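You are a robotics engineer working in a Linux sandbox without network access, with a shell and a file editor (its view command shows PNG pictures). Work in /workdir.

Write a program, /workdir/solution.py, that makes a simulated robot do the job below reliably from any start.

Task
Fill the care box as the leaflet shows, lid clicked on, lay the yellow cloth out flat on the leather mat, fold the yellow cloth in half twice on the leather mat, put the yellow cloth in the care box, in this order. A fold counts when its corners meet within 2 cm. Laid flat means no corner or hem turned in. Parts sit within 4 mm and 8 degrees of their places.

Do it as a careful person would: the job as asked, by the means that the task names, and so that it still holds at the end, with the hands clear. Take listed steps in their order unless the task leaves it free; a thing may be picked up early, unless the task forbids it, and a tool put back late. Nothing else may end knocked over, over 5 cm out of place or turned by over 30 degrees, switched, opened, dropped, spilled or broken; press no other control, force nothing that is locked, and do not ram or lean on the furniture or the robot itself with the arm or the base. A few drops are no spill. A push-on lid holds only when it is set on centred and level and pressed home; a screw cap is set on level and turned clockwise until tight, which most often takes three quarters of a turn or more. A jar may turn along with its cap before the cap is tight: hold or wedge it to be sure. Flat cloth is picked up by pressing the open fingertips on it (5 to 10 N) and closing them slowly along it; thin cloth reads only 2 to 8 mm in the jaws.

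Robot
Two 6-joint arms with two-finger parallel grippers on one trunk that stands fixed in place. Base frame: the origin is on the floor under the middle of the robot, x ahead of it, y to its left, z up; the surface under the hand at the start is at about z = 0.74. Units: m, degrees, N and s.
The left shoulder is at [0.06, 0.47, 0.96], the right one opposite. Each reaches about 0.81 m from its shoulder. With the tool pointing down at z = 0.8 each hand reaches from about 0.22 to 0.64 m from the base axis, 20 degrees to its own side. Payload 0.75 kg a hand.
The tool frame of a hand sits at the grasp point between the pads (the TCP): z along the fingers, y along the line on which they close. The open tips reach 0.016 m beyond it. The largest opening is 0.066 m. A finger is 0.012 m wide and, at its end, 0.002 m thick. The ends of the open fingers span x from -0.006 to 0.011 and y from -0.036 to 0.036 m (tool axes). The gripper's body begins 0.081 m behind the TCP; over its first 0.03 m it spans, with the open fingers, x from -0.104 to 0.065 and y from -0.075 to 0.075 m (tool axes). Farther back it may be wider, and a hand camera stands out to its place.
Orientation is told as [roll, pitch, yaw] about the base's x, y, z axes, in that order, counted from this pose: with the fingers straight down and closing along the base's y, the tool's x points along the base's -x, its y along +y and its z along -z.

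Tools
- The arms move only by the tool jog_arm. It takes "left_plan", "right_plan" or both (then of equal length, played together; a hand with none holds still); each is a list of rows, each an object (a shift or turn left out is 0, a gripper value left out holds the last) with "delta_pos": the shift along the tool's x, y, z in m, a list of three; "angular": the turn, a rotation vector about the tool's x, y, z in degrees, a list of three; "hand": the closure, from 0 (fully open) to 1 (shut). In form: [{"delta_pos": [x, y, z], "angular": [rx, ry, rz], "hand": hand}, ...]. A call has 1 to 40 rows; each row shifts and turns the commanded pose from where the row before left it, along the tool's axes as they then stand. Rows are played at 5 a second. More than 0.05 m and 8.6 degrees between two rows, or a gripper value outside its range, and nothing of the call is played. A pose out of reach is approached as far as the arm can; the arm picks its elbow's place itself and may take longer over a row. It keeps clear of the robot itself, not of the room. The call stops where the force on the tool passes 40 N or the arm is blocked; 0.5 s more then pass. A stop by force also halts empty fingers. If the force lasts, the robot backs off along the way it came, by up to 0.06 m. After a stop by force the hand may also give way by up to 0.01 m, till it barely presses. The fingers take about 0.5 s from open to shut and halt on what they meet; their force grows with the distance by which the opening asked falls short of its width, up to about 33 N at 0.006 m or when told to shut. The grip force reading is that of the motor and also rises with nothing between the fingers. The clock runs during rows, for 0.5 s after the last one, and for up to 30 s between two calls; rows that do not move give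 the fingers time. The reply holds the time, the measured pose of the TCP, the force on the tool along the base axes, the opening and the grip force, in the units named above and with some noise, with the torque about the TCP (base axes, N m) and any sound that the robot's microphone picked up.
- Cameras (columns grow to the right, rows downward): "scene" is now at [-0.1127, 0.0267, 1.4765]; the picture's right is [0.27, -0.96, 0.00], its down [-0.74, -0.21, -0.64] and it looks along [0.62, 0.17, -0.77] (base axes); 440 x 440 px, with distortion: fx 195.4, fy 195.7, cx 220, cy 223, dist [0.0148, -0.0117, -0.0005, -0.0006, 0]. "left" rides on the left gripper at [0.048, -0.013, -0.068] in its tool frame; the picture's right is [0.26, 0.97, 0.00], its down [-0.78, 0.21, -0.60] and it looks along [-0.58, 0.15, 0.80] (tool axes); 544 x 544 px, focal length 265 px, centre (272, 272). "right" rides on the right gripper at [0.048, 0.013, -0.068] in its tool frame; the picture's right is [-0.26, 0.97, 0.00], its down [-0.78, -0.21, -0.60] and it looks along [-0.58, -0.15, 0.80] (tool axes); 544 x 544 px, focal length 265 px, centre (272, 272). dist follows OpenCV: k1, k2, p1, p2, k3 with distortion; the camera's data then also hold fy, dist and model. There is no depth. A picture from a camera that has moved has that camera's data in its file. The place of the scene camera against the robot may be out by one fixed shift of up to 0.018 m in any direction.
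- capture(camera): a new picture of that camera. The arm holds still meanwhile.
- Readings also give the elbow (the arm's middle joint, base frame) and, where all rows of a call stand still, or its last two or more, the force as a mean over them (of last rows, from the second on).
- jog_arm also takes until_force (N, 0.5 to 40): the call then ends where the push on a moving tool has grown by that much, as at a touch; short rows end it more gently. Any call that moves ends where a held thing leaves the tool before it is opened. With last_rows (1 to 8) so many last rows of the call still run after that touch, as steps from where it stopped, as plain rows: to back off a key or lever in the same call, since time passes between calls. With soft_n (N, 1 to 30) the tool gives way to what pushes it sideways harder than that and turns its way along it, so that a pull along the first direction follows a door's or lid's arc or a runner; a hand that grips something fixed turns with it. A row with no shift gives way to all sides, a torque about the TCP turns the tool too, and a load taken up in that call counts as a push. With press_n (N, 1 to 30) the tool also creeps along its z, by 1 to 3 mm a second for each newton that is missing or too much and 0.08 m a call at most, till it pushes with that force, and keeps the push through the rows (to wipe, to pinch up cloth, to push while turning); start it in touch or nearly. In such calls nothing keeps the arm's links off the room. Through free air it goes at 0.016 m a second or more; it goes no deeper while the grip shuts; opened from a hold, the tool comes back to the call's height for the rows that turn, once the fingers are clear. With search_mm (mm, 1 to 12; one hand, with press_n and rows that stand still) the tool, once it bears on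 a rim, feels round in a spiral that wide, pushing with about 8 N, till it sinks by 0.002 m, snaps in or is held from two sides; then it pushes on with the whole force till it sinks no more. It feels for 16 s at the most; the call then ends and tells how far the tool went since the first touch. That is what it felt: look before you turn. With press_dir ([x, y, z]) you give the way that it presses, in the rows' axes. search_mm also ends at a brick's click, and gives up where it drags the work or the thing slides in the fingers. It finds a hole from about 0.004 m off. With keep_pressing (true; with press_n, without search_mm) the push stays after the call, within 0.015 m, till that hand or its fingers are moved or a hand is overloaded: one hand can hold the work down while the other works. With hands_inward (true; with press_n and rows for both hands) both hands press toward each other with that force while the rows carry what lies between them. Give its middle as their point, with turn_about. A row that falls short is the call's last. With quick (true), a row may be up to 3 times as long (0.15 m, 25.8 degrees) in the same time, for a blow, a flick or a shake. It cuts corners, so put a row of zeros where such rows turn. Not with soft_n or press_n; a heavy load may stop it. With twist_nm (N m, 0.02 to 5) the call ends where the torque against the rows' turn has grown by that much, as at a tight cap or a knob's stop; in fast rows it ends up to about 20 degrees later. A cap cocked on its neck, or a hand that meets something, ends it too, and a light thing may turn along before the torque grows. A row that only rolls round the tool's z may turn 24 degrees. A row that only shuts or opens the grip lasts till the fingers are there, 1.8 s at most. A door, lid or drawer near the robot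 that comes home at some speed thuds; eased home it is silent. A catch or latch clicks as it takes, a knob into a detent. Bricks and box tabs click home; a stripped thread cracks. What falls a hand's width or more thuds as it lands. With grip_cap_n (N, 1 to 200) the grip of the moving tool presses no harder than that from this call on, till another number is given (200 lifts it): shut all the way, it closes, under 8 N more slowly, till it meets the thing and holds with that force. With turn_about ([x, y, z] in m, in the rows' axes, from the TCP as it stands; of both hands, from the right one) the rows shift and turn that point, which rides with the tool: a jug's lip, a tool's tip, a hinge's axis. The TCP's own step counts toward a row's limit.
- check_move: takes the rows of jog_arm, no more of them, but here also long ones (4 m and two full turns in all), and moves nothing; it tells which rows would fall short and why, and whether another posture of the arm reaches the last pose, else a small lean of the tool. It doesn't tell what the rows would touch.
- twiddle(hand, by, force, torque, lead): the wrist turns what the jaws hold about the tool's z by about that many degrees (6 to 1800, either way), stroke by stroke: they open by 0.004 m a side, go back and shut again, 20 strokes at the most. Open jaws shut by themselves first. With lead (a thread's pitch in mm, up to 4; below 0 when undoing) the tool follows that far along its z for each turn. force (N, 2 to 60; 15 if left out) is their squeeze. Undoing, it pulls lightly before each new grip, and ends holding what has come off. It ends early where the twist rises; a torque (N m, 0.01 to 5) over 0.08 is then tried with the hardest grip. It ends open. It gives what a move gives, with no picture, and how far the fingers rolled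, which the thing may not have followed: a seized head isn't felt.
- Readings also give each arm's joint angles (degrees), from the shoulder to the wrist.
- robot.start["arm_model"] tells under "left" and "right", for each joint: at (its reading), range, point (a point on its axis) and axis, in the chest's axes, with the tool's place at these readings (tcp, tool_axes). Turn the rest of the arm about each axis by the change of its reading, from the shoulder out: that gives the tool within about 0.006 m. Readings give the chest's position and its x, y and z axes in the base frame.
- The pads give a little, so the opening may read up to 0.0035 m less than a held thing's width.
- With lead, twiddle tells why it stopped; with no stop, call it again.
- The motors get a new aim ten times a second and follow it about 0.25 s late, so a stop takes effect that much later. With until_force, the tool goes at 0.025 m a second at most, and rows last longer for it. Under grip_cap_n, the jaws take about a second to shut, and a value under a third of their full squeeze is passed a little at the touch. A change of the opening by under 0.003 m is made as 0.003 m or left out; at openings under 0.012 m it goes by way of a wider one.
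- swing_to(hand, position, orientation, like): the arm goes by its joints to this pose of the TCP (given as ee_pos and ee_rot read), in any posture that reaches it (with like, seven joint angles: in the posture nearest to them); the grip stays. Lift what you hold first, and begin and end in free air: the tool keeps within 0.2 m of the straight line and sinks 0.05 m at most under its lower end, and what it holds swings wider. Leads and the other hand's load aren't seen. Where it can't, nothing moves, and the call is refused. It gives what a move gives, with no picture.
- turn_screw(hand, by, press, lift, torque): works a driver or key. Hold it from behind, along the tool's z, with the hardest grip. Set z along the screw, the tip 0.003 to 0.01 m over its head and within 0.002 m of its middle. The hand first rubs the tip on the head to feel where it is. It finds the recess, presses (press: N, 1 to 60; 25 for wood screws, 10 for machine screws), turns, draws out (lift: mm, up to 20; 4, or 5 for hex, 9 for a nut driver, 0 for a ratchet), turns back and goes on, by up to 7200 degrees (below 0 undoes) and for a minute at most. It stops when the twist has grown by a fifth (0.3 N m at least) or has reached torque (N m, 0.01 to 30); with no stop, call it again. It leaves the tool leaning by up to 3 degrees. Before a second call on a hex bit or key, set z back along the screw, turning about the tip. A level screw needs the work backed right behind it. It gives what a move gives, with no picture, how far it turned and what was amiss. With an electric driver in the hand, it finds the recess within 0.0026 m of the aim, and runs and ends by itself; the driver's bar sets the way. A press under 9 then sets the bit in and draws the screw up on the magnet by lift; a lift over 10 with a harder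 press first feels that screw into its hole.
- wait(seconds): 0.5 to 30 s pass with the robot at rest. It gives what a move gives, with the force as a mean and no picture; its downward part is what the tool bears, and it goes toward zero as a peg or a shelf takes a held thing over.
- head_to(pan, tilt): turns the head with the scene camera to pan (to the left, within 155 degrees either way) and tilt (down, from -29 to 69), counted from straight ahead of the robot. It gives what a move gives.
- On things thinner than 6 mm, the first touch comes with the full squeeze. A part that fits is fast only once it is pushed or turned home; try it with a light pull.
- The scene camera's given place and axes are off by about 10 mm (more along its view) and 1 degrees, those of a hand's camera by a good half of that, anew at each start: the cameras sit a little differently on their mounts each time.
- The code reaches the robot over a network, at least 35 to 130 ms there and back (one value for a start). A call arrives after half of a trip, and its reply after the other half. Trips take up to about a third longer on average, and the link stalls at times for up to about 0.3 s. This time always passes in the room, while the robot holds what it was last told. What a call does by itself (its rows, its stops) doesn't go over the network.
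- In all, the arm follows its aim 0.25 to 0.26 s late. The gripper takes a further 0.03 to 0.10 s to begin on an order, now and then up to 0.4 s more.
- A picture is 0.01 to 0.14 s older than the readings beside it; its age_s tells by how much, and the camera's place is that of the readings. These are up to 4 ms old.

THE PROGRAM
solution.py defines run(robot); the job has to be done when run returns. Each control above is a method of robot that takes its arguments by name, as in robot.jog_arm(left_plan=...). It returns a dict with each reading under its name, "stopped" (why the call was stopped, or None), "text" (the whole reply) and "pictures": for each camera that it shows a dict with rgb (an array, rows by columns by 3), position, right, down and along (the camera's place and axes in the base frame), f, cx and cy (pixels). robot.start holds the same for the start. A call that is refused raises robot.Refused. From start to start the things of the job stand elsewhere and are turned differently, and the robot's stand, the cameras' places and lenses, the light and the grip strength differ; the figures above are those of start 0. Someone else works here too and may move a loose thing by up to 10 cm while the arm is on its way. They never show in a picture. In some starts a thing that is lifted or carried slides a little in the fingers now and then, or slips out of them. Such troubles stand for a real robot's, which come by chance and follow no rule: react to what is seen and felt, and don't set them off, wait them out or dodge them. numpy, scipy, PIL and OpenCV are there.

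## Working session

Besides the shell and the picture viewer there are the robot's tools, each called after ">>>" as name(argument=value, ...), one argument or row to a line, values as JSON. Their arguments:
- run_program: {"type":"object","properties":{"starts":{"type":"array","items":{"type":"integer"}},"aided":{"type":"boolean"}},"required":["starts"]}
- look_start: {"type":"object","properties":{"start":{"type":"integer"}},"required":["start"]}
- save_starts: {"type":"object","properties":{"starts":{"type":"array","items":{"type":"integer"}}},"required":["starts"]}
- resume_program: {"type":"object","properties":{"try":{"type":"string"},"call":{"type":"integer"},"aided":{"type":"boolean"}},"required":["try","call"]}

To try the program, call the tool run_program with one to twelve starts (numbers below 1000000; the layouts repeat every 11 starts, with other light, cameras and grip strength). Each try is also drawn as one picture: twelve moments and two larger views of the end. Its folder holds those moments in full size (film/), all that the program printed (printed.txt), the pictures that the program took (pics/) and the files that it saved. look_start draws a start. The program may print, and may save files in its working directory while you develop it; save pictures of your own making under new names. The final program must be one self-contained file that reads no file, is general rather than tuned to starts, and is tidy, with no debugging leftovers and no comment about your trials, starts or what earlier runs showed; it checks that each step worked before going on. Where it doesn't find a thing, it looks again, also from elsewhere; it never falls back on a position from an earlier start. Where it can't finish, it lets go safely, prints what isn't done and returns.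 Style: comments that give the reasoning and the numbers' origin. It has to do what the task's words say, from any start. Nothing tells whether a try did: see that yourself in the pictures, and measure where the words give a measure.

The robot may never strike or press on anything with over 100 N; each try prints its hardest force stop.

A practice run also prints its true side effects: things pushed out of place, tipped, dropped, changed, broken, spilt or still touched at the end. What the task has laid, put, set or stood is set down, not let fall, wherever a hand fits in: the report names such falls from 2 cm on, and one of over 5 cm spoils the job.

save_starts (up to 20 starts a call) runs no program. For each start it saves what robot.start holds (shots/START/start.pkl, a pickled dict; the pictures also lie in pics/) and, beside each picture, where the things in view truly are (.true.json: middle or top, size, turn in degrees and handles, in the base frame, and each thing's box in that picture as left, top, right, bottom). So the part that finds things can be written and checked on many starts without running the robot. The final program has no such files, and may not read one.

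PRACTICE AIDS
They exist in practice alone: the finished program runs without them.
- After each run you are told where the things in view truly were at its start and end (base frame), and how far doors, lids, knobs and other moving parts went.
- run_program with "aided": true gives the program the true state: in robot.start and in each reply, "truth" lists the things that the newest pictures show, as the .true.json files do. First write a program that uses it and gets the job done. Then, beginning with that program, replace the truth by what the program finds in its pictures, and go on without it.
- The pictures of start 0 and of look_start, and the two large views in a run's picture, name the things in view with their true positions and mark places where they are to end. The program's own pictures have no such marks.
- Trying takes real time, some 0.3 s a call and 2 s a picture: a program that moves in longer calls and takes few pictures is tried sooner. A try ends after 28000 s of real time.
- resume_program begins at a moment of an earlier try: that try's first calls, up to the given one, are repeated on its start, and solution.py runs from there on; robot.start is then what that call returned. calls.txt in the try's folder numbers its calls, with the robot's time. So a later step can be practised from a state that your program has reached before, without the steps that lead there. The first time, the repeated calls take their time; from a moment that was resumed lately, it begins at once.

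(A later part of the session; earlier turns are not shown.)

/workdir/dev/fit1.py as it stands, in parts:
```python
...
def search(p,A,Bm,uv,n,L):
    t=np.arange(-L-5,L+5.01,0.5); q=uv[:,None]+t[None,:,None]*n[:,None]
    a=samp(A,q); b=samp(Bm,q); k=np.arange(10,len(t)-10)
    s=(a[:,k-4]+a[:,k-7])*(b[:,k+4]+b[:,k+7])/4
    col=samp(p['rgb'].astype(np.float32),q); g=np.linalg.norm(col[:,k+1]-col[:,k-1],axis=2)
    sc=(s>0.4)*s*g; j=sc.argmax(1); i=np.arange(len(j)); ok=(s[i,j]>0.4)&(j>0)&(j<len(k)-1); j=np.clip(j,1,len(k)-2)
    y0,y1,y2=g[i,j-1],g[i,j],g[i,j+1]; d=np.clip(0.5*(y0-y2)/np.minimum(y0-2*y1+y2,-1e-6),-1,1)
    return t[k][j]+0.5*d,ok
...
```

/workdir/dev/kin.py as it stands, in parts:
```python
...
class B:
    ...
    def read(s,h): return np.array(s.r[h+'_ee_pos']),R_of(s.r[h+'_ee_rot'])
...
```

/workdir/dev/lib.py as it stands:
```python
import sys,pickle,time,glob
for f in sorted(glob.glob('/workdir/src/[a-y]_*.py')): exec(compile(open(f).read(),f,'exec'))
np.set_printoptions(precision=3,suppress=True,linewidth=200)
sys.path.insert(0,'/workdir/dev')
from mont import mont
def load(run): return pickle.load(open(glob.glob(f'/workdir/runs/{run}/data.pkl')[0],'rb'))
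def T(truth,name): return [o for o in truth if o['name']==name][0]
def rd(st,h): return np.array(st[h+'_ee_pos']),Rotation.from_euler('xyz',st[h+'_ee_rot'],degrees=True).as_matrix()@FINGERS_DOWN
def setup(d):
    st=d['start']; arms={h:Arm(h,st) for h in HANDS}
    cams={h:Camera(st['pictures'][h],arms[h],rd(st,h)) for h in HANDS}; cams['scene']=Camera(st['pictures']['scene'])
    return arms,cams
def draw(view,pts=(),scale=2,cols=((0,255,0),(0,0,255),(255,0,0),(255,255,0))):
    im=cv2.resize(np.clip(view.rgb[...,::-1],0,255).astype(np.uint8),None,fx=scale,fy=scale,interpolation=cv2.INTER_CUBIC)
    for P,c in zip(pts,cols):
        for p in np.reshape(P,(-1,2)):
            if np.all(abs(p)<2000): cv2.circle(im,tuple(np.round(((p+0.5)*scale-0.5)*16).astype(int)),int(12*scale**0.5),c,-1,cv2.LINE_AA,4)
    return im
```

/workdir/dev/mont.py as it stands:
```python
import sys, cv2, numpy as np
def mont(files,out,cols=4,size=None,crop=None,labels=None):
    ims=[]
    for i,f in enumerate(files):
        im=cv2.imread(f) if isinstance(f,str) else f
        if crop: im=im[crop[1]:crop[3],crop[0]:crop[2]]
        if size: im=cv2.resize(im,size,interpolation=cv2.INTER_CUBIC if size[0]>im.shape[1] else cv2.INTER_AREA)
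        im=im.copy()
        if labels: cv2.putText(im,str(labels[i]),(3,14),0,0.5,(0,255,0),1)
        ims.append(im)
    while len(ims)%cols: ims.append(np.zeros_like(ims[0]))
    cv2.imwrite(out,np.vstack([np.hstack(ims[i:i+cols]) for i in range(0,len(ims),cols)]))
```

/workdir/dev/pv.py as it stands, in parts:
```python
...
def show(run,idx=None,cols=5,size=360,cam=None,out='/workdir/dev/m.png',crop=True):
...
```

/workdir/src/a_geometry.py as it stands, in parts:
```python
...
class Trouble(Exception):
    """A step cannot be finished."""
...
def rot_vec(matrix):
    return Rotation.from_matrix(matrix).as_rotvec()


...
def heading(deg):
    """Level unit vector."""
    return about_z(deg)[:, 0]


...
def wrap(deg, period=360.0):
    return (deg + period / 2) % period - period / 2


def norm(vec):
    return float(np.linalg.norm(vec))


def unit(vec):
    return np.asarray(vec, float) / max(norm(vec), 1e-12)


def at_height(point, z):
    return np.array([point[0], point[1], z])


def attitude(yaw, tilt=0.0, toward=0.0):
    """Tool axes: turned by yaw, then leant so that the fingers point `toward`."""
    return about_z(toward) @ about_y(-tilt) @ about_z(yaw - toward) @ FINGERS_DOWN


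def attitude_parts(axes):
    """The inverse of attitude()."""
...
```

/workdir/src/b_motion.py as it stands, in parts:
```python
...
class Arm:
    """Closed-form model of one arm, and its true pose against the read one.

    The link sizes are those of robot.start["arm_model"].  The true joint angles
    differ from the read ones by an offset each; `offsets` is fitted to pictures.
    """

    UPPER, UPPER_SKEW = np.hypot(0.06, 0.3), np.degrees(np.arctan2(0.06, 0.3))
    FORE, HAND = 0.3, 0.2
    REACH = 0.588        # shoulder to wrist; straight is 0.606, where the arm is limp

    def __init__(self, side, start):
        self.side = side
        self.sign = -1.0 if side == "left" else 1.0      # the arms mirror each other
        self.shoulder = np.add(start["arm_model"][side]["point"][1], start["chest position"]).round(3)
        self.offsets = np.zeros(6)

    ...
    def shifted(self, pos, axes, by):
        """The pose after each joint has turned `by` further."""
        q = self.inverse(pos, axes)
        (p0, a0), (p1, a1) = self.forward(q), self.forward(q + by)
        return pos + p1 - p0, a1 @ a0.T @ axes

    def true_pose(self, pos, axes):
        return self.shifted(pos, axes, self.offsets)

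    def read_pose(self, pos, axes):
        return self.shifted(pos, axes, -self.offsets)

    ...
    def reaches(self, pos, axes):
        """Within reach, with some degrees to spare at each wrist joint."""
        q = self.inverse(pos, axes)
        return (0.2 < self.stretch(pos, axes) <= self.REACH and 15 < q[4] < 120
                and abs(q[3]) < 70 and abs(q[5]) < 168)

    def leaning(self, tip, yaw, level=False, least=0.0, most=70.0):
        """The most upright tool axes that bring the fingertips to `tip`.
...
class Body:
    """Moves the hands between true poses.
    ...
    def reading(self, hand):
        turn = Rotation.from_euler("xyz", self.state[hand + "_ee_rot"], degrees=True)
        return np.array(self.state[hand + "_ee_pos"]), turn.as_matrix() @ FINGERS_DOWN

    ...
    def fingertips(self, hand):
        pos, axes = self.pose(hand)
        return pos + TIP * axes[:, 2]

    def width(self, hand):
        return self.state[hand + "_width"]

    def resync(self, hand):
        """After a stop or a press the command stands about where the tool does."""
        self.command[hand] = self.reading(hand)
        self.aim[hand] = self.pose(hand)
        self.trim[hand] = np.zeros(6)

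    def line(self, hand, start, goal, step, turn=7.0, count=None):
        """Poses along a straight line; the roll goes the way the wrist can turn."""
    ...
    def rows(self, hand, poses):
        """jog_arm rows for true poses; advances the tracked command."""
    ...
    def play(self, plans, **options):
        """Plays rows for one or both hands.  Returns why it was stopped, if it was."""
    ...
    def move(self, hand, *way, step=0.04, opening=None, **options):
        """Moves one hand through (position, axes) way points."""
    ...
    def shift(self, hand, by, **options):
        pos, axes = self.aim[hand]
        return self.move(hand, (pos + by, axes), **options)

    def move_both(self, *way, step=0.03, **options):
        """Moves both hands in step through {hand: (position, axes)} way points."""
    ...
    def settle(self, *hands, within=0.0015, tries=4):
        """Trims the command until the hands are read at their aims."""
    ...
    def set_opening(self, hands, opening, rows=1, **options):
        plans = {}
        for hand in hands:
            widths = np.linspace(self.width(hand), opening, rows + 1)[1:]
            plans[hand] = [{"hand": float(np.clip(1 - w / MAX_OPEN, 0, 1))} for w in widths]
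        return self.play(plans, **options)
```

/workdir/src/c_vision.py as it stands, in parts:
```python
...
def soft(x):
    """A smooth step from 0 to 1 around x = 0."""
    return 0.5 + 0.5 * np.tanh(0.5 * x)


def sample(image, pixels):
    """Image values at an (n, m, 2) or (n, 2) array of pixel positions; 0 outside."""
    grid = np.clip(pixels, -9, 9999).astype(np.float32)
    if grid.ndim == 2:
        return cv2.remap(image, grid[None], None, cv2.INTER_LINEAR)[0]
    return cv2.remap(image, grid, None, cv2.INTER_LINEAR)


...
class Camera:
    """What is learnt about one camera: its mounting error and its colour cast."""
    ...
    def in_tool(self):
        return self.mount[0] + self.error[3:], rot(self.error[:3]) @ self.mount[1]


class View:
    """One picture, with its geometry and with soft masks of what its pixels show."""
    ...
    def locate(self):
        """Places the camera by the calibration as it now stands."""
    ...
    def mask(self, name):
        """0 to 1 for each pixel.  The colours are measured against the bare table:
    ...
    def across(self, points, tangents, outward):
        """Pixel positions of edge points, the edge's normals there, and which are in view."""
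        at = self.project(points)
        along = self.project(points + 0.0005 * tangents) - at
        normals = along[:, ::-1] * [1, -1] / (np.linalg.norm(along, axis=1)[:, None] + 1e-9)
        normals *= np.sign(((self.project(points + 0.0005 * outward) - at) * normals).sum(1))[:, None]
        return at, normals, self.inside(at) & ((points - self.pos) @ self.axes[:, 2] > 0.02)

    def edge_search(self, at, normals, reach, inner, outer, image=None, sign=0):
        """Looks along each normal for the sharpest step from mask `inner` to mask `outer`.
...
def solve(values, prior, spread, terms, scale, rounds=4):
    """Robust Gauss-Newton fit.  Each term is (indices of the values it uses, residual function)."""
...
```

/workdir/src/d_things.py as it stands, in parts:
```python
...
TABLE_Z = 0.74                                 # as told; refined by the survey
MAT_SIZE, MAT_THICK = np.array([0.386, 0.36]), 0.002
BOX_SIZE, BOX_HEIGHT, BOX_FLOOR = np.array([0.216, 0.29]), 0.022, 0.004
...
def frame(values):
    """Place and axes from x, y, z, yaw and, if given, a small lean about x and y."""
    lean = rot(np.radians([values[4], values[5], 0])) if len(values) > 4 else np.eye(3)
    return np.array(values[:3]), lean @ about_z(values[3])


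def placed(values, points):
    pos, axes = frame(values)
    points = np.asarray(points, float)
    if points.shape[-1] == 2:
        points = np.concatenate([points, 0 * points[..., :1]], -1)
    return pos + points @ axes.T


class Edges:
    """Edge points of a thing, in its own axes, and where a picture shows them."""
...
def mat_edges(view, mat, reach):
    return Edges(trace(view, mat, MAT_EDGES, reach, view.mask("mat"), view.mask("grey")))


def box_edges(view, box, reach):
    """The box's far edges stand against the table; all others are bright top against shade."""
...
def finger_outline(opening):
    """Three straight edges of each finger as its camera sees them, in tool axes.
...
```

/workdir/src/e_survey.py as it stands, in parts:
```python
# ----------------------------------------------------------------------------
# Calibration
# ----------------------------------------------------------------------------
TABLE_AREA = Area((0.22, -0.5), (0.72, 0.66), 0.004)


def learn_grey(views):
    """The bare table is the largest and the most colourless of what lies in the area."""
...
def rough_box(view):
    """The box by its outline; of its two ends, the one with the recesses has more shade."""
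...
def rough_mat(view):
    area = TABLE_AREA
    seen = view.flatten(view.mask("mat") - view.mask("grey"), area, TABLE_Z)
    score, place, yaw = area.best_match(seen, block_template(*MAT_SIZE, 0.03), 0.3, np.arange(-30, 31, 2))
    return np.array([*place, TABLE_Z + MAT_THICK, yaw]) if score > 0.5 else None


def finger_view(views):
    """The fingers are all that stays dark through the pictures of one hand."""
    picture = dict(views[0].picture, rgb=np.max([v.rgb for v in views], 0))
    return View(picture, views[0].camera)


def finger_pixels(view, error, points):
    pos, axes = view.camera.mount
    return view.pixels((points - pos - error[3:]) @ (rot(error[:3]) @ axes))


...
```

```bash
cd /workdir/dev; python3 t_cal3.py m | cut -c1-200 | sed 's/g \[[^]]*\]//' ; python3 t_cal3.py mg mk mf ml mlg | sed 's/ s  / /'| cut -c1-250
```

```text
010_start0 left m 0.248 | diff [-0.2  0.3  0.2] mat [0.451 0.194]  s  [ 0.01   0.013 -0.001 -0.   ]
010_start0 right m 0.187 | diff [0.2 0.9 0.4] mat [0.447 0.2  ]  s  [0.012 0.017 0.001 0.004]
010_start5 left m 0.182 | diff [ 1.6 -0.   0. ] mat [0.458 0.198]  s  [ 0.01   0.013 -0.    -0.   ]
010_start5 right m 0.189 | diff [1.8 0.3 0.8] mat [0.467 0.194]  s  [ 0.01   0.015 -0.001  0.003]
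010_start7 left m 0.258 | diff [ 1.9 -0.5 -0.2] mat [0.468 0.202]  s  [ 0.009  0.012 -0.     0.   ]
010_start7 right m 0.263 | diff [ 1.6 -0.4  0.9] mat [0.467 0.195]  s  [0.01  0.012 0.008 0.001]
010_start8 left m 0.21 | diff [ 1.9  0.1 -0.5] mat [0.452 0.248]  s  [ 0.009  0.012 -0.     0.001]
010_start8 right m 0.321 | diff [ 1.3 -1.1  0.4] mat [0.456 0.248]  s  [ 0.009  0.007 -0.001  0.002]
010_start10 left m 0.205 | diff [ 1.   1.2 -0.4] mat [0.454 0.19 ]  s  [ 0.01   0.012  0.    -0.   ]
010_start10 right m 0.273 | diff [0.9 0.9 0.5] mat [0.458 0.196]  s  [0.01  0.018 0.008 0.002]
010_start13 left m 0.21 | diff [0.  0.  0.2] mat [0.462 0.192]  s  [ 0.01   0.013 -0.     0.   ]
010_start13 right m 0.247 | diff [-0.9  0.5 -0.1] mat [0.462 0.193]  s  [0.01  0.018 0.009 0.001]
010_start0 left mg 0.244 | mk 0.24 | mf 0.247 | ml 0.224 | mlg 0.224 | diff [-0.2  0.2  0.1] mat [0.449 0.195] g [ 0.    0.02 -0.03  0.12  0.12 -0.61] [-0.001 -0.    -0.001  0.005  0.007  0.011 -0.003 -0.003]
010_start0 right mg 0.182 | mk 0.185 | mf 0.185 | ml 0.171 | mlg 0.171 | diff [0.7 1.1 1.4] mat [0.444 0.194] g [ 0.    0.01  0.03 -0.   -0.1  -0.08] [-0.003 -0.002  0.002 -0.003  0.003  0.007 -0.008 -0.004]
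010_start5 left mg 0.181 | mk 0.185 | mf 0.181 | ml 0.179 | mlg 0.179 | diff [ 1.9 -0.1  0.7] mat [0.456 0.199] g [ 0.    0.    0.02 -0.01 -0.02 -0.36] [-0.002 -0.002  0.    -0.001  0.004  0.007 -0.006 -0.007]
010_start5 right mg 0.189 | mk 0.191 | mf 0.189 | ml 0.181 | mlg 0.18 | diff [1.8 0.3 1.1] mat [0.465 0.19 ] g [ 0.   -0.   -0.08  0.05  0.04 -0.54] [-0.001 -0.002 -0.005  0.002  0.006  0.01  -0.005 -0.001]
010_start7 left mg 0.259 | mk 0.254 | mf 0.26 | ml 0.237 | mlg 0.23 | diff [ 1.9 -0.6  0.6] mat [0.466 0.204] g [ 0.    0.01 -0.02  0.02 -0.13 -0.13] [-0.001 -0.001  0.004 -0.     0.006  0.01  -0.004 -0.003]
010_start7 right mg 0.251 | mk 0.253 | mf 0.254 | ml 0.231 | mlg 0.233 | diff [ 1.6 -0.4  1.1] mat [0.465 0.192] g [ 0.   -0.02 -0.04  0.03  0.03  1.16] [-0.    -0.002 -0.001  0.005  0.007  0.01   0.005 -0.002]
010_start8 left mg 0.204 | mk 0.211 | mf 0.209 | ml 0.204 | mlg 0.203 | diff [ 1.8  0.  -0.4] mat [0.452 0.248] g [ 0.    0.01 -0.02 -0.07  0.07  1.69] [-0.     0.     0.001 -0.     0.009  0.012 -0.001 -0.   ]
010_start8 right mg 0.312 | mk 0.315 | mf 0.312 | ml 0.251 | mlg 0.246 | diff [ 1.7 -0.9  0.5] mat [0.452 0.244] g [ 0.    0.   -0.01  0.1   0.04 -0.44] [-0.002 -0.002  0.002  0.008  0.002  0.005 -0.007 -0.002]
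010_start10 left mg 0.199 | mk 0.2 | mf 0.201 | ml 0.192 | mlg 0.192 | diff [ 1.2  1.1 -0. ] mat [0.452 0.191] g [ 0.    0.   -0.01  0.03 -0.01 -0.19] [-0.001 -0.001 -0.002  0.001  0.007  0.01  -0.003 -0.003]
010_start10 right mg 0.265 | mk 0.266 | mf 0.264 | ml 0.245 | mlg 0.24 | diff [1.3 0.9 1.2] mat [0.456 0.191] g [ 0.    0.01  0.04 -0.04 -0.13  0.79] [-0.002 -0.001 -0.001 -0.004  0.005  0.009  0.002 -0.004]
010_start13 left mg 0.198 | mk 0.201 | mf 0.209 | ml 0.208 | mlg 0.2 | diff [ 0.1 -0.1  1.2] mat [0.462 0.192] g [ 0.   -0.   -0.02 -0.23 -0.18  1.1 ] [-0.    -0.    -0.001 -0.     0.009  0.013 -0.001 -0.001]
010_start13 right mg 0.232 | mk 0.238 | mf 0.239 | ml 0.215 | mlg 0.213 | diff [-0.5  0.5  0.7] mat [0.46  0.187] g [ 0.    0.    0.01 -0.04 -0.08  0.17] [-0.002 -0.002 -0.003 -0.003  0.003  0.007  0.002 -0.006]
```

```bash
cd /workdir; python3 - <<'EOF'
import re
p='src/d_things.py'; s=open(p).read()
s=s.replace("np.array([0.386, 0.36])","np.array([0.39, 0.365])"); open(p,'w').write(s)
p='src/b_motion.py'; s=open(p).read()
s=s.replace("""    differ from the read ones by an offset each; `offsets` is fitted to pictures.
""","""    differ from the read ones by an offset each, and the fingers sit a little off
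    the TCP; `offsets` holds these nine numbers, which are fitted to pictures.
""").replace("self.offsets = np.zeros(6)","self.offsets = np.zeros(9)")
s=s.replace("""        return self.shifted(pos, axes, self.offsets)
""","""        pos, axes = self.shifted(pos, axes, self.offsets[:6])
        return pos + axes @ self.offsets[6:], axes
""").replace("return self.shifted(pos, axes, -self.offsets)","return self.shifted(pos - axes @ self.offsets[6:], axes, -self.offsets[:6])")
open(p,'w').write(s)
p='src/e_survey.py'; s=open(p).read()
s=s[:s.index("def finger_view")]+'''def finger_pixels(camera, view, error, points):
    pos, axes = camera.mount
    return view.pixels((points - pos - error[3:]) @ (rot(error[:3]) @ axes))


def finger_edges(views):
    """Finds the open fingers' outline: they are all that stays dark in every picture of a hand."""
    camera = views[0].camera
    view = View(dict(views[0].picture, rgb=np.max([v.rgb for v in views], 0)), camera)
    points, tangents, outward = finger_outline(MAX_OPEN)
    dark = view.mask("dark")
    blurred = cv2.GaussianBlur(dark, (0, 0), 3)

    def fit(error):
        return (sample(blurred, finger_pixels(camera, view, error, points - 0.002 * outward))
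                - sample(blurred, finger_pixels(camera, view, error, points + 0.002 * outward))).sum()

    def misses(error):
        return ((finger_pixels(camera, view, error, edges.points) - edges.pixels) * edges.normals).sum(1)

    steps = np.arange(-0.018, 0.0181, 0.002)
    camera.error = max((np.array([0, 0, 0, x, y, z]) for x in steps for y in steps for z in steps[::2]), key=fit)
    for reach in (10, 6, 3):
        view.locate()
        pos, axes = view.tool
        at, normals, seen = view.across(pos + points @ axes.T, tangents @ axes.T, outward @ axes.T)
        pixels, strength = view.edge_search(at, normals, reach, dark, 1 - dark)
        seen &= strength > 0
        edges = Edges((points[seen], pixels[seen], normals[seen]))
        camera.error = solve(camera.error, np.zeros(6), np.repeat([0.03, 0.02], 3), [(range(6), misses)], 0.2 * reach)
    return misses


def calibrate(cameras, views, mat, box):
    """Fits joint offsets and camera mountings to the edges of the mat, the box and the fingers.

    Returns the mat, the box, and the share of each camera's edge points that fit within a pixel.
    """
    slots = {"left": range(0, 15), "right": range(15, 30), "scene": range(30, 36)}
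    on_mat, on_box = range(36, 40), range(40, 46)
    # How far each value may be off, by the robot's description; a pixel's miss weighs 1.
    hand_spread = [2.0] * 6 + [0.0015, 0.0007, 0.0007] + [0.01] * 3 + [0.006] * 3
    spread = 3 * np.array(2 * hand_spread + [0.02] * 3 + [0.015] * 3
                          + [0.05, 0.05, 0.0005, 5] + [0.05, 0.05, 0.003, 10, 1, 1])
    prior = np.r_[np.zeros(36), mat, box]
    values, finger_terms = prior.copy(), []
    for hand in HANDS:
        at, misses = slots[hand][-6:], finger_edges(views[hand])
        values[at] = cameras[hand].error
        finger_terms.append((at, lambda values, at=at, misses=misses: 3 * misses(values[at])))

    def apply(values, name):
        cameras[name].error = values[slots[name][-6:]]
        if cameras[name].arm:
            cameras[name].arm.offsets = values[slots[name][:9]]

    def picture_term(name, view, reach):
        apply(values, name)
        view.locate()
        of_mat, of_box = mat_edges(view, values[on_mat], reach), box_edges(view, values[on_box], reach)

        def residual(values):
            apply(values, name)
            view.locate()
            return np.r_[of_mat.misses(view, values[on_mat]), of_box.misses(view, values[on_box])]
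        return [*slots[name], *on_mat, *on_box], residual

    for reach in (40, 25, 14, 8, 5, 3):
        terms = {name: [picture_term(name, view, min(reach, 8) if name == "scene" else reach)
                        for view in views[name]] for name in cameras}
        values = solve(values, prior, spread, sum(terms.values(), finger_terms), 0.2 * reach, rounds=3)
    share = {name: np.mean(abs(np.concatenate([f(values) for _, f in terms[name]])) < 1) for name in cameras}
    return values[on_mat], values[on_box], share
'''
open(p,'w').write(s)
EOF
cat > dev/t_cal.py <<'EOF'
from lib import *
def go(d,sel):
    arms,cams=setup(d); P=d['pics']
    views={'scene':[View(P[0],cams['scene'])]}
    for h in HANDS: views[h]=[View(p,cams[h]) for p in P if p['cam']==h and p['state'][h+'_width']>0.065][sel]
    for n in views: learn_grey(views[n])
    box=rough_box(views['scene'][0]); mat=rough_mat(views['scene'][0])
    mat,box,share=calibrate(cams,views,mat,box)
    return arms,cams,mat,box,share
if __name__=='__main__':
  for s in (0,5,7,8,10,13):
    d=load(f'010_start{s}'); A=go(d,slice(0,99)); print(s,A[2],{k:round(v,2) for k,v in A[4].items()},[A[0][h].offsets[6:]*1000 for h in HANDS])
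    for sel in (slice(0,6),slice(6,14)):
        B=go(d,sel); o=[]
        for h in HANDS:
            e=[]
            for p in ([0.3,0.3,0.76],[0.55,0.35,0.76],[0.4,0.05,0.76],[0.4,0.5,0.76]) if h=='left' else ([0.3,0.0,0.76],[0.55,0.0,0.76],[0.6,-0.15,0.76]):
                for yaw in(-90,0,90):
                    R=A[0][h].leaning(np.array(p),yaw); a=A[0][h].true_pose(np.array(p),R); b=B[0][h].true_pose(np.array(p),R)
                    Ma,Mb=frame(A[2]),frame(B[2])
                    e.append(np.r_[1000*((a[0]-Ma[0])@Ma[1]-(b[0]-Mb[0])@Mb[1]),np.degrees(norm(rot_vec((Ma[1].T@a[1]).T@Mb[1].T@b[1])))])
            o.append(abs(np.array(e)).max(0).round(2))
        print('   ',o,(B[2]-A[2]))
EOF
cd dev; python3 t_cal.py
```

```text
0 [0.452 0.196 0.742 0.119] {'left': np.float64(0.97), 'right': np.float64(0.96), 'scene': np.float64(0.94)} [array([ 0.48 , -0.285, -0.232]), array([-0.357, -0.526,  0.115])]
    [array([0.75, 0.41, 0.41, 0.05]), array([0.55, 1.29, 0.35, 0.09])] [-0.    -0.001  0.002 -0.059]
    [array([0.8 , 0.49, 0.49, 0.02]), array([0.51, 0.42, 0.5 , 0.05])] [ 0.     0.    -0.     0.035]
5 [0.459 0.199 0.741 0.612] {'left': np.float64(0.99), 'right': np.float64(0.97), 'scene': np.float64(0.92)} [array([-1.751, -0.25 ,  0.136]), array([-1.887, -0.257, -1.549])]
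    [array([0.24, 0.22, 0.25, 0.02]), array([0.52, 0.56, 0.21, 0.07])] [ 0.     0.    -0.     0.025]
    [array([0.21, 0.59, 0.19, 0.04]), array([0.43, 0.36, 0.31, 0.14])] [-0.    -0.     0.    -0.016]
7 [0.464 0.197 0.741 0.032] {'left': np.float64(0.88), 'right': np.float64(0.9), 'scene': np.float64(0.83)} [array([-2.422,  0.334,  0.324]), array([-2.038,  0.103, -0.382])]
    [array([1.58, 1.53, 0.26, 0.11]), array([1.35, 1.18, 0.3 , 0.17])] [-0.     0.     0.     0.117]
    [array([0.47, 0.84, 0.66, 0.04]), array([1.18, 1.46, 0.48, 0.15])] [ 0.    0.   -0.    0.12]
8 [0.454 0.251 0.742 0.682] {'left': np.float64(0.98), 'right': np.float64(0.91), 'scene': np.float64(0.91)} [array([-2.21 ,  0.049,  0.392]), array([-1.969,  0.745, -0.19 ])]
    [array([0.35, 0.47, 0.35, 0.04]), array([1.71, 0.84, 0.79, 0.25])] [-0.     0.     0.     0.022]
    [array([0.3 , 0.31, 0.08, 0.03]), array([0.33, 0.88, 0.35, 0.12])] [ 0.    0.   -0.    0.02]
10 [0.457 0.195 0.741 0.339] {'left': np.float64(0.96), 'right': np.float64(0.91), 'scene': np.float64(0.91)} [array([-1.146, -1.624,  0.317]), array([-0.859, -2.351, -4.012])]
    [array([0.66, 0.6 , 0.37, 0.04]), array([1.23, 1.33, 2.5 , 1.11])] [ 0.     0.     0.002 -0.076]
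    [array([0.35, 0.56, 0.08, 0.05]), array([2.4 , 1.83, 4.29, 2.65])] [-0.    -0.     0.001  0.013]
13 [ 0.462  0.192  0.741 -0.166] {'left': np.float64(0.96), 'right': np.float64(0.93), 'scene': np.float64(0.92)} [array([ 0.279, -0.062,  0.382]), array([ 0.821, -0.66 , -0.317])]
    [array([0.89, 0.53, 0.11, 0.03]), array([0.87, 0.81, 0.83, 0.12])] [-0.     0.     0.    -0.061]
    [array([0.43, 0.27, 0.1 , 0.  ]), array([0.53, 0.59, 0.11, 0.05])] [-0.    -0.     0.    -0.037]
```

```bash
cd /workdir/dev; cat > t_f.py <<'EOF'
from lib import *
ims=[]
for s,h,sel in ((10,'right',slice(0,99)),(10,'right',slice(6,14)),(5,'right',slice(0,99)),(7,'left',slice(0,8))):
    d=load(f'010_start{s}'); arms,cams=setup(d)
    vs=[View(p,cams[h]) for p in d['pics'] if p['cam']==h and p['state'][h+'_width']>0.065][sel]; learn_grey(vs)
    m=finger_edges(vs); print(cams[h].grey,cams[h].error,np.median(abs(m(cams[h].error))),len(m(cams[h].error)))
    v=View(dict(vs[0].picture,rgb=np.max([v.rgb for v in vs],0)),cams[h])
    ims.append(draw(v,[finger_pixels(cams[h],v,cams[h].error,finger_outline(MAX_OPEN)[0])],1)[170:420]); ims.append(np.dstack([np.uint8(v.mask('dark')*255)]*3)[170:420])
mont(ims,'m.png',2)
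EOF
python3 t_f.py
```

```text
[ -0.003   0.02  133.044] [0.023 0.004 0.051 0.    0.006 0.009] 0.20724435049764953 37
[ -0.002   0.021 137.378] [ 0.006  0.004 -0.004  0.001  0.001  0.004] 0.09029429831749416 50
[  0.092   0.115 175.142] [-0.004 -0.002 -0.     0.007 -0.002 -0.004] 0.1133368821765226 39
[  0.005   0.071 138.785] [-0.005  0.001  0.005  0.007 -0.004 -0.   ] 0.10642676153546991 52
```

View /workdir/dev/m.png

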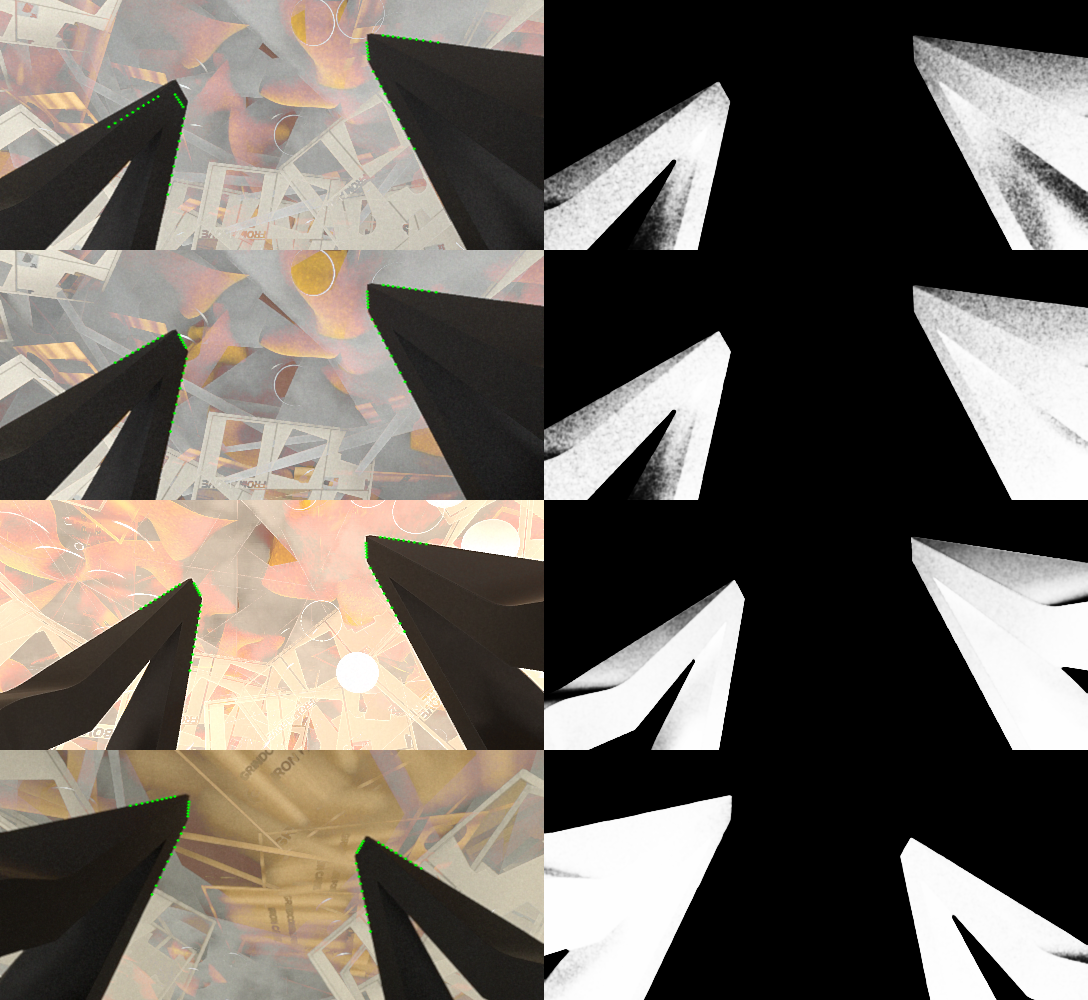

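```bash
cd /workdir; python3 - <<'EOF'
p='src/e_survey.py'; s=open(p).read()
s=s.replace('''    dark = view.mask("dark")
    blurred''','''    dark = np.float32(soft((0.5 - view.raw[2] / camera.grey[2]) / 0.03))
    blurred''')
open(p,'w').write(s)
EOF
cat > src/f_eyes.py <<'EOF'
class Eyes:
    """Takes pictures and finds the things of the job in them."""

    def __init__(self, body):
        self.body = body
        pictures = body.robot.start["pictures"]
        self.cameras = {h: Camera(pictures[h], body.arms[h], body.reading(h)) for h in HANDS}
        self.cameras["scene"] = Camera(pictures["scene"])
        self.mat = self.box = None

    def shoot(self, name):
        if name in HANDS:                       # the hand creeps on a little after a move
            self.body.play({name: [{}] * 2})
        return View(self.body.robot.capture(camera=name)["pictures"][name], self.cameras[name])

    def overview(self):
        self.body.park()
        return self.shoot("scene")

    def viewpoint(self, hand, target, distance, yaw, tilt=0.0, floor=0.1):
        """A pose from which the hand camera sees `target` above the fingers, or None."""
        arm = self.body.arms[hand]
        sight = unit([-0.27, -0.07 * arm.sign, 0.96])        # towards the picture's upper middle
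        for tilt in np.arange(tilt, 56, 3.0):
            axes = attitude(yaw, tilt, arm.outward(target))
            pos = target - axes @ (distance * sight + self.cameras[hand].in_tool()[0])
            pos[2] = max(pos[2], TABLE_Z + floor)
            if arm.reaches(pos, axes) and pos[0] < 0.6:      # the leaflets stand beyond x = 0.72
                return pos, axes
        return None

    def look(self, hand, target, distance, yaw=None, **limits):
        yaw = self.body.arms[hand].outward(target) if yaw is None else yaw
        pose = self.viewpoint(hand, np.asarray(target, float), distance, yaw, **limits)
        if pose is None:
            return None
        self.body.travel(hand, *pose)
        return self.shoot(hand)

    def survey(self):
        """Calibrates both arms and all cameras on the mat and the box."""
        body = self.body
        body.park()
        body.set_opening(HANDS, MAX_OPEN)
        for pan, tilt in ((12, 53), (16, 50), (8, 56), (20, 55)):
            body.state = body.robot.head_to(pan=pan, tilt=tilt)
            scene = self.shoot("scene")
            learn_grey([scene])
            mat, box = rough_mat(scene), rough_box(scene)
            if mat is None or box is None:
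                continue
            views = {"scene": [scene]}
            for hand, target in (("left", (mat[:3] + box[:3]) / 2), ("right", mat[:3] - [0, 0.08, 0])):
                out = body.arms[hand].outward(target)
                # Each joint has to take well-spread angles for its offset to show.
                found = [self.look(hand, target, distance, out + turn, tilt=lean) for turn, lean, distance in (
                    (-140, 25, 0.3), (-85, -12, 0.22), (-45, 30, 0.3), (0, -12, 0.3), (10, 30, 0.24),
                    (60, 0, 0.2), (95, 30, 0.32), (140, 0, 0.24))]
                views[hand] = [view for view in found if view]
                learn_grey(views[hand])
                body.park()
            again = self.shoot("scene")
            moved = [now is None or norm(now[:2] - then[:2]) > 0.01 or abs(wrap(now[3] - then[3])) > 4
                     for now, then in ((rough_mat(again), mat), (rough_box(again), box))]
            if any(moved):
                continue
            self.mat, self.box, share = calibrate(self.cameras, views, mat, box)
            for hand in HANDS:
                body.resync(hand)
            if min(share.values()) > 0.7:
                return
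        raise Trouble("the mat and the box were not found")

    def fit_box(self, views, box, reaches=(20, 8, 4, 3), spread=(0.05, 0.05, 0.001, 10, 0.5, 0.5)):
        """The box that agrees best with the views, or None if too little of it agrees."""
        prior = np.array([*box[:2], self.mat[2] + BOX_HEIGHT - 0.0015, *box[3:]])
        for reach in reaches:
            found = [(view, box_edges(view, box, reach)) for view in views]

            def misses(values):
                return np.concatenate([edges.misses(view, values) for view, edges in found])
            box = solve(box, prior, 3 * np.array(spread), [(range(6), misses)], 0.2 * reach)
        fits = abs(misses(box)) < 1.2
        return box if fits.sum() > 60 and fits.mean() > 0.6 else None

    def find_box(self):
        """Finds the box in the scene picture and measures it with the left hand's camera."""
        for turn in (0, -60, 60):
            box = rough_box(self.overview())
            if box is not None:
                view = self.look("left", box[:3], 0.3, self.body.arms["left"].outward(box) + turn)
                box = self.fit_box([view], box) if view else None
            if box is not None:
                self.box = box
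                return box
        raise Trouble("the box was not found")


EOF
cat >> src/b_motion.py <<'EOF'
    def travel(self, hand, pos, axes, **options):
        """Goes to a pose by way of a height that clears everything on the table."""
        (now, now_axes), way = self.aim[hand], []
        if norm((pos - now)[:2]) > 0.03 or norm(rot_vec(now_axes.T @ axes)) > 0.3:
            if now[2] < CLEAR_Z - 0.01:
                way.append((at_height(now, CLEAR_Z), now_axes))
            if pos[2] < CLEAR_Z - 0.01:
                way.append((at_height(pos, CLEAR_Z), axes))
        return self.move(hand, *way, (pos, axes), **options)

    def park(self, *hands):
        """Takes the hands out of the scene camera's view of the table."""
        plans = {}
        for hand in hands or HANDS:
            (now, now_axes), goal = self.aim[hand], (PARKED[hand], attitude(0))
            if norm(now - goal[0]) > 0.03:
                above = (at_height(now, max(now[2], CLEAR_Z + 0.04)), now_axes)
                plans[hand] = self.rows(hand, self.line(hand, self.aim[hand], above, 0.04)
                                        + self.line(hand, above, goal, 0.045))
        if plans:
            self.play(plans)


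EOF
python3 - <<'EOF'
p='/workdir/src/b_motion.py'; s=open(p).read()
s=s.replace("        return self.play(plans, **options)\n\n\n    def travel","        return self.play(plans, **options)\n\n    def travel")
s=s.replace('''# ----------------------------------------------------------------------------
class Arm:''','''# ----------------------------------------------------------------------------
CLEAR_Z = 0.86       # the TCP, and a part that it holds, pass over all that lies about
PARKED = {"left": np.array([0.33, 0.47, 1.08]), "right": np.array([0.33, -0.42, 1.08])}


class Arm:''')
open(p,'w').write(s)
EOF
cat > dev/ex.py <<'EOF'
"""dev harness: Body+Eyes with logging, and state kept for resume_program"""
import sys; sys.path.insert(0,'/workdir/dev')
from lib import *
import lib,os,re
START=int(re.search(r'start(\d+)',os.getcwd()).group(1)) if 'start' in os.getcwd() else -1
class Rec:
    def __init__(s,robot): s.r=robot; s.start=robot.start; s.Refused=robot.Refused; s.pics=[]; s.state=robot.start; s.truth=None; s.tag=''; s.n=0; s.last={}
    def capture(s,camera):
        r=s.r.capture(camera=camera); s.n+=1; pic=r['pictures'][camera]; pic['cam']=camera; pic['tag']=s.tag; pic['n']=s.n
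        pic['state']={k:v for k,v in s.state.items() if k not in('pictures','truth','text')}
        pic['truth']=s.truth=r.get('truth'); s.pics.append(pic); return r
    def __getattr__(s,k):
        f=getattr(s.r,k)
        def g(**a):
            s.n+=1; s.state=f(**a)
            if s.state.get('stopped') and 'until_force' not in a: print('STOP',s.n,s.state['stopped'])
            return s.state
        return g
def calstate(e): return dict(off={h:e.body.arms[h].offsets for h in HANDS},cams={n:(c.error,c.grey,getattr(c,'mount',None)) for n,c in e.cameras.items()},mat=e.mat,box=e.box)
def restore(c,arms,cams):
    for h in HANDS: arms[h].offsets=c['off'][h]
    for n,(a,b,m) in c['cams'].items(): cams[n].error=a; cams[n].grey=b; cams[n].mount=m
class X:
    def __init__(s,robot,survey=False):
        s0=pickle.load(open('/workdir/shots/0/start.pkl','rb'))
        if 'arm_model' not in robot.start:
            st=dict(robot.start)
            if 'left_ee_pos' not in st: st=dict(robot.wait(seconds=0.5))
            st['arm_model']=s0['arm_model']; st['pictures']=s0['pictures']; robot.start=st
        s.r=Rec(robot); s.b=Body(s.r); s.e=Eyes(s.b); f=f'/workdir/dev/cal/{START}.pkl'
        if os.path.exists(f) and not survey:
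            c=pickle.load(open(f,'rb')); restore(c,s.b.arms,s.e.cameras); s.e.mat=c['mat']; s.e.box=c['box']
            for h in HANDS: s.b.resync(h)
            s.b.park()if robot.start['time']==0 else 0
            if robot.start['time']==0: s.b.state=s.r.head_to(pan=12,tilt=53)
        else:
            s.e.survey(); pickle.dump(calstate(s.e),open(f,'wb')); print('survey',s.e.mat,s.e.box,s.b.state['time'],s.r.n)
    def cap(s,cam,tag=''):
        s.r.tag=tag; v=View(s.r.capture(camera=cam)['pictures'][cam],s.e.cameras[cam]); s.r.tag=''; return v
    def T(s,name): return T(s.r.truth,name)
    def cloth(s,tag=''):
        s.cap('scene',tag); c=s.T('yellow cloth'); C=np.array(c['own_corners'])
        print(s.r.n,tag,'cloth',(C*1000).round().astype(int).tolist(),c.get('lies_open'),c.get('top_z'),{k:v for k,v in c.items() if k not in('own_corners','lies_open','top_z','name','corners','box','centre')} or '')
        s.off=s.e.mat[:3]-np.array([0.455,0.195+0.05*(START%11==8),0.742]); return C+s.off[:C.shape[1]]
    def st(s,h,tag=''):
        S=s.b.state; print(s.r.n,tag,h,'t',S['time'],'tip',s.b.fingertips(h),'F',S[h+'_wrist_force'],'w',S[h+'_width'],S[h+'_finger_force'],{k:v for k,v in S.items() if not k.startswith(('left','right','chest','head','t','pic','stopped'))} or '')
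    def save(s): pickle.dump({'pics':s.r.pics,'start':s.r.start,'cal':calstate(s.e)},open('data.pkl','wb'))
    def P(s,h,tip,yaw,least=0,R=None,level=False):
        tip=np.array(tip,float); R=s.b.arms[h].leaning(tip,yaw,level,least) if R is None else R; return tip-TIP*R[:,2],R
def main(go,**k):
    def run(robot):
        x=X(robot,**k)
        try: go(x)
        finally: x.save()
    return run
EOF
mkdir -p dev/cal; cat >> dev/lib.py <<'EOF'
def views(run):
    d=load(run); arms,cams=setup(d); c=d['cal']
    for h in HANDS: arms[h].offsets=c['off'][h]
    for n,(a,b,m) in c['cams'].items(): cams[n].error=a; cams[n].grey=b; cams[n].mount=m
    return d,(lambda i:View(d['pics'][i],cams[d['pics'][i]['cam']]))
EOF
cat > solution.py <<'EOF'
import sys; sys.path.insert(0,'/workdir/dev')
from ex import *
def go(x):
    b,e=x.b,x.e; h='left'
    for it in range(4):
        box=e.find_box(); print('box',box,x.T('care box')['centre'],x.T('care box')['yaw'])
        goal=np.array([0.45,e.mat[1]+0.31,box[2],0.]); 
        goal[3]=box[3]+wrap(90-box[3],180)
        if norm(goal[:2]-box[:2])<0.01 and abs(goal[3]-box[3])<4: break
        # grip the long side wall near the middle
        best=None
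        for sx in(1,-1):
            loc=np.array([sx*0.105,0.0,-0.012])
            p0,p1=placed(box,loc),placed(goal,loc)
            for flip in(0,180):
                y0=box[3]+90+flip; y1=goal[3]+90+flip; A=b.arms[h]
                r0=wrap(y0-A.outward(p0)); r1=r0+goal[3]-box[3]+A.outward(p0)-A.outward(p1)
                c=max(abs(r0),abs(r1))+(0 if A.reaches(p0+TIP*UP,attitude(y0)) and A.reaches(p1+TIP*UP,attitude(y1)) else 999)
                if best is None or c<best[0]: best=(c,loc,90+flip)
        c,loc,dy=best; print(best)
        p0=placed(box,loc)+TIP*UP; R=attitude(box[3]+dy)
        b.travel(h,p0+0.03*UP,R,opening=0.03); b.settle(h); b.move(h,(p0,R),step=0.015); b.settle(h); x.cap(h,'at wall')
        b.set_opening([h],0); x.st(h,'grip')
        way=[]
        for t in np.linspace(0,1,9)[1:]:
            v=box[:4]+(goal-box[:4])*t; way.append((placed(v,loc)+(TIP+0.002)*UP,attitude(v[3]+dy)))
        b.move(h,*way,step=0.02); x.st(h,'moved'); x.cap(h,'moved'); b.set_opening([h],0.03); b.shift(h,0.06*UP)
    b.park()
run=main(go)
EOF
```

```text
(no output)
```

>>> run_program(
  starts=[0,8],
  aided=true,
)

```text
start 0: the program ran to its end; ended at 96 s after 74 calls; force stops 0; side effects: none; picture: runs/011_start0/film.png
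truly, at the start (base frame, m): care box middle [0.435, 0.39, 0.753], turned -28.0 degrees; polish tin middle [0.567, -0.036, 0.759], turned -91.0 degrees; polish brush middle [0.638, -0.175, 0.757], turned 77.0 degrees; polish tin lid middle [0.513, -0.116, 0.745], turned -83.0 degrees; yellow cloth middle [0.389, -0.132, 0.758], its own corners [[0.358, -0.022, 0.741], [0.364, -0.124, 0.741], [0.49, -0.228, 0.741], [0.319, -0.151, 0.741]], 24% lying open; leather mat top [0.455, 0.195, 0.742], turned -90.0 degrees; care box top [0.418, 0.357, 0.747], turned -28.0 degrees; long candle arm middle [0.31, -0.595, 0.769], turned -90.0 degrees; candlestick foot middle [0.49, -0.595, 0.819], turned -90.0 degrees; drip pan middle [0.41, -0.355, 0.745], turned -90.0 degrees; drip pan middle [0.315, -0.355, 0.745], turned -90.0 degrees
truly, at the end (base frame, m): care box middle [0.452, 0.504, 0.751], turned -89.0 degrees; polish tin middle [0.567, -0.036, 0.759], turned -91.0 degrees; polish brush middle [0.638, -0.175, 0.757], turned 77.0 degrees; polish tin lid middle [0.513, -0.116, 0.745], turned -83.0 degrees; yellow cloth middle [0.389, -0.132, 0.758], its own corners [[0.358, -0.022, 0.741], [0.364, -0.124, 0.741], [0.49, -0.228, 0.741], [0.319, -0.151, 0.741]], 24% lying open; leather mat top [0.455, 0.195, 0.742], turned -90.0 degrees; care box top [0.415, 0.504, 0.745], turned -89.0 degrees; drip pan middle [0.315, -0.355, 0.745], turned -90.0 degrees; flat offcut middle [0.265, 0.752, 0.888], turned -173.0 degrees; drip pan middle [0.41, -0.355, 0.745], turned -90.0 degrees; long candle arm middle [0.31, -0.595, 0.769], turned -90.0 degrees; drip pan middle [0.315, -0.26, 0.745], turned -90.0 degrees; drip pan middle [0.41, -0.26, 0.745], turned -90.0 degrees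; drip pan middle [0.5, -0.307, 0.745], turned -90.0 degrees; candlestick foot middle [0.49, -0.595, 0.819], turned -90.0 degrees; large forged hook middle [0.07, 0.73, 0.883], turned -172.0 degrees
survey [0.453 0.197 0.742 0.302] [  0.432   0.392   0.764 332.42   -0.542  -0.146] 71.6 55
box [  0.432   0.391   0.763 332.406  -0.688  -0.022] [0.435, 0.39, 0.753] -28.0
(np.float64(68.57516255408143), array([-0.105,  0.   , -0.012]), 90)
64 grip left t 83.4 tip [0.34 0.44 0.75] F [-1.3, -0.4, 5.1] w 0.0055 33.4 
65 moved left t 87.2 tip [0.447 0.609 0.75 ] F [-4.8, -1.8, 0.5] w 0.0055 33.6 
box [  0.448   0.505   0.761 271.023   0.009  -0.286] [0.452, 0.504, 0.751] -89.0

start 8: the program ran to its end; ended at 96 s after 75 calls; force stops 0; side effects: none; picture: runs/011_start8/film.png
truly, at the start (base frame, m): care box middle [0.537, 0.444, 0.753], turned -9.0 degrees; polish tin middle [0.483, -0.009, 0.759], turned 81.0 degrees; polish brush middle [0.625, 0.081, 0.759], turned 124.0 degrees; polish tin lid middle [0.615, -0.061, 0.745], turned -85.0 degrees; yellow cloth middle [0.389, -0.082, 0.758], its own corners [[0.358, 0.028, 0.741], [0.364, -0.074, 0.741], [0.49, -0.179, 0.741], [0.319, -0.101, 0.741]], 24% lying open; leather mat top [0.455, 0.245, 0.742], turned -90.0 degrees; care box top [0.531, 0.408, 0.747], turned -9.0 degrees; drip pan middle [0.315, -0.21, 0.745], turned -90.0 degrees; drip pan middle [0.41, -0.21, 0.745], turned -90.0 degrees; care kit leaflet middle [0.805, 0.309, 0.873], turned -87.0 degrees; drip pan middle [0.315, -0.305, 0.745], turned -90.0 degrees; drip pan middle [0.41, -0.305, 0.745], turned -90.0 degrees
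truly, at the end (base frame, m): care box middle [0.455, 0.552, 0.751], turned -89.0 degrees; polish tin middle [0.483, -0.009, 0.759], turned 81.0 degrees; polish brush middle [0.625, 0.081, 0.759], turned 124.0 degrees; polish tin lid middle [0.615, -0.061, 0.745], turned -85.0 degrees; yellow cloth middle [0.389, -0.082, 0.758], its own corners [[0.358, 0.028, 0.741], [0.364, -0.074, 0.741], [0.49, -0.179, 0.741], [0.319, -0.101, 0.741]], 24% lying open; leather mat top [0.455, 0.245, 0.742], turned -90.0 degrees; care box top [0.418, 0.552, 0.745], turned -89.0 degrees; long candle arm middle [0.31, -0.545, 0.769], turned -90.0 degrees; drip pan middle [0.315, -0.305, 0.745], turned -90.0 degrees; drip pan middle [0.41, -0.305, 0.745], turned -90.0 degrees; candlestick foot middle [0.49, -0.545, 0.819], turned -90.0 degrees; flat offcut middle [0.265, 0.802, 0.888], turned -173.0 degrees; drip pan middle [0.315, -0.21, 0.745], turned -90.0 degrees; drip pan middle [0.41, -0.21, 0.745], turned -90.0 degrees; drip pan middle [0.5, -0.257, 0.745], turned -90.0 degrees; short candle arm middle [0.585, -0.27, 0.767], turned -90.0 degrees
survey [0.453 0.25  0.742 0.401] [  0.533   0.45    0.763 351.285  -0.649   0.101] 71.0 55
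box [  0.533   0.451   0.763 351.242  -0.794   0.123] [0.537, 0.444, 0.753] -9.0
(np.float64(81.7670955690511), array([-0.105,  0.   , -0.012]), 90)
65 grip left t 83.5 tip [0.429 0.466 0.751] F [-1.6, 0.1, 3.6] w 0.0055 28.9 
66 moved left t 87.2 tip [0.447 0.663 0.749] F [-4.1, -3.1, 1.5] w 0.0058 29.3 
box [  0.45    0.558   0.761 271.306  -0.052  -0.048] [0.455, 0.552, 0.751] -89.0
```

```bash
cd /workdir; cat >> dev/ex.py <<'EOF'
def pinch(x,h,p,yaw,w=0.036,zt=0.741,press=6,n=6,cap=False,R=None,least=0):
    b=x.b; pos,R=x.P(h,at_height(p,zt),yaw,R=R,level=True,least=least)
    b.travel(h,pos+0.03*UP,R,opening=w); b.move(h,(pos+0.012*UP,R),step=0.02); b.settle(h,within=0.0015,tries=3)
    b.move(h,(pos+0.002*UP,R),step=0.01)
    d=(R.T@-UP).tolist()
    b.play({h:[{}]*4},press_n=press,press_dir=d)
    a=b.pose(h)[1]; t0=b.fingertips(h)
    if cap: x.cap(h,'pressed')
    b.set_opening([h],0,n,press_n=press,press_dir=d)
    print(x.r.n,h,'tilt %.0f roll %.1f miss'%(attitude_parts(R)[1],np.degrees(a[2,1])),(1000*(t0-at_height(p,zt))).round(1),'then',(1000*(b.fingertips(h)-t0)).round(1),'F',b.state[h+'_wrist_force'],'W',b.width(h))
    if cap: x.cap(h,'closed')
    return b.width(h)>0.0007
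EOF
cat > solution.py <<'EOF'
import sys; sys.path.insert(0,'/workdir/dev')
from ex import *
def go(x):
    b,e=x.b,x.e
    C=x.cloth('start')
    x.r.tag='look'; e.look('right',at_height(C.mean(0),0.74),0.3); b.park()
    ok=pinch(x,'left',C[3][:2]-0.022*heading(145)[:2],-42,cap=True)
    x.cloth('D')
    ok2=pinch(x,'right',C[2][:2]-0.022*heading(0)[:2],0,cap=True)
    x.cloth('C')
    if not(ok and ok2): return
    up={h:(b.aim[h][0]+0.05*UP,b.aim[h][1]) for h in HANDS}
    def two(xx,z,yc,d,yl=-45,yr=45): return {'left':x.P('left',[xx,yc+d/2,z],yl),'right':x.P('right',[xx,yc-d/2,z],yr)}
    b.move_both(up,step=0.02); x.cloth('up')
    b.move_both(two(0.36,1.0,-0.13,0.2),two(0.38,1.12,0.0,0.25),step=0.025); x.cloth('hang')
    b.move_both(two(0.54,1.08,0.17,0.262),step=0.025); x.cloth('far')
run=main(go)
EOF
```

```text
(no output)
```

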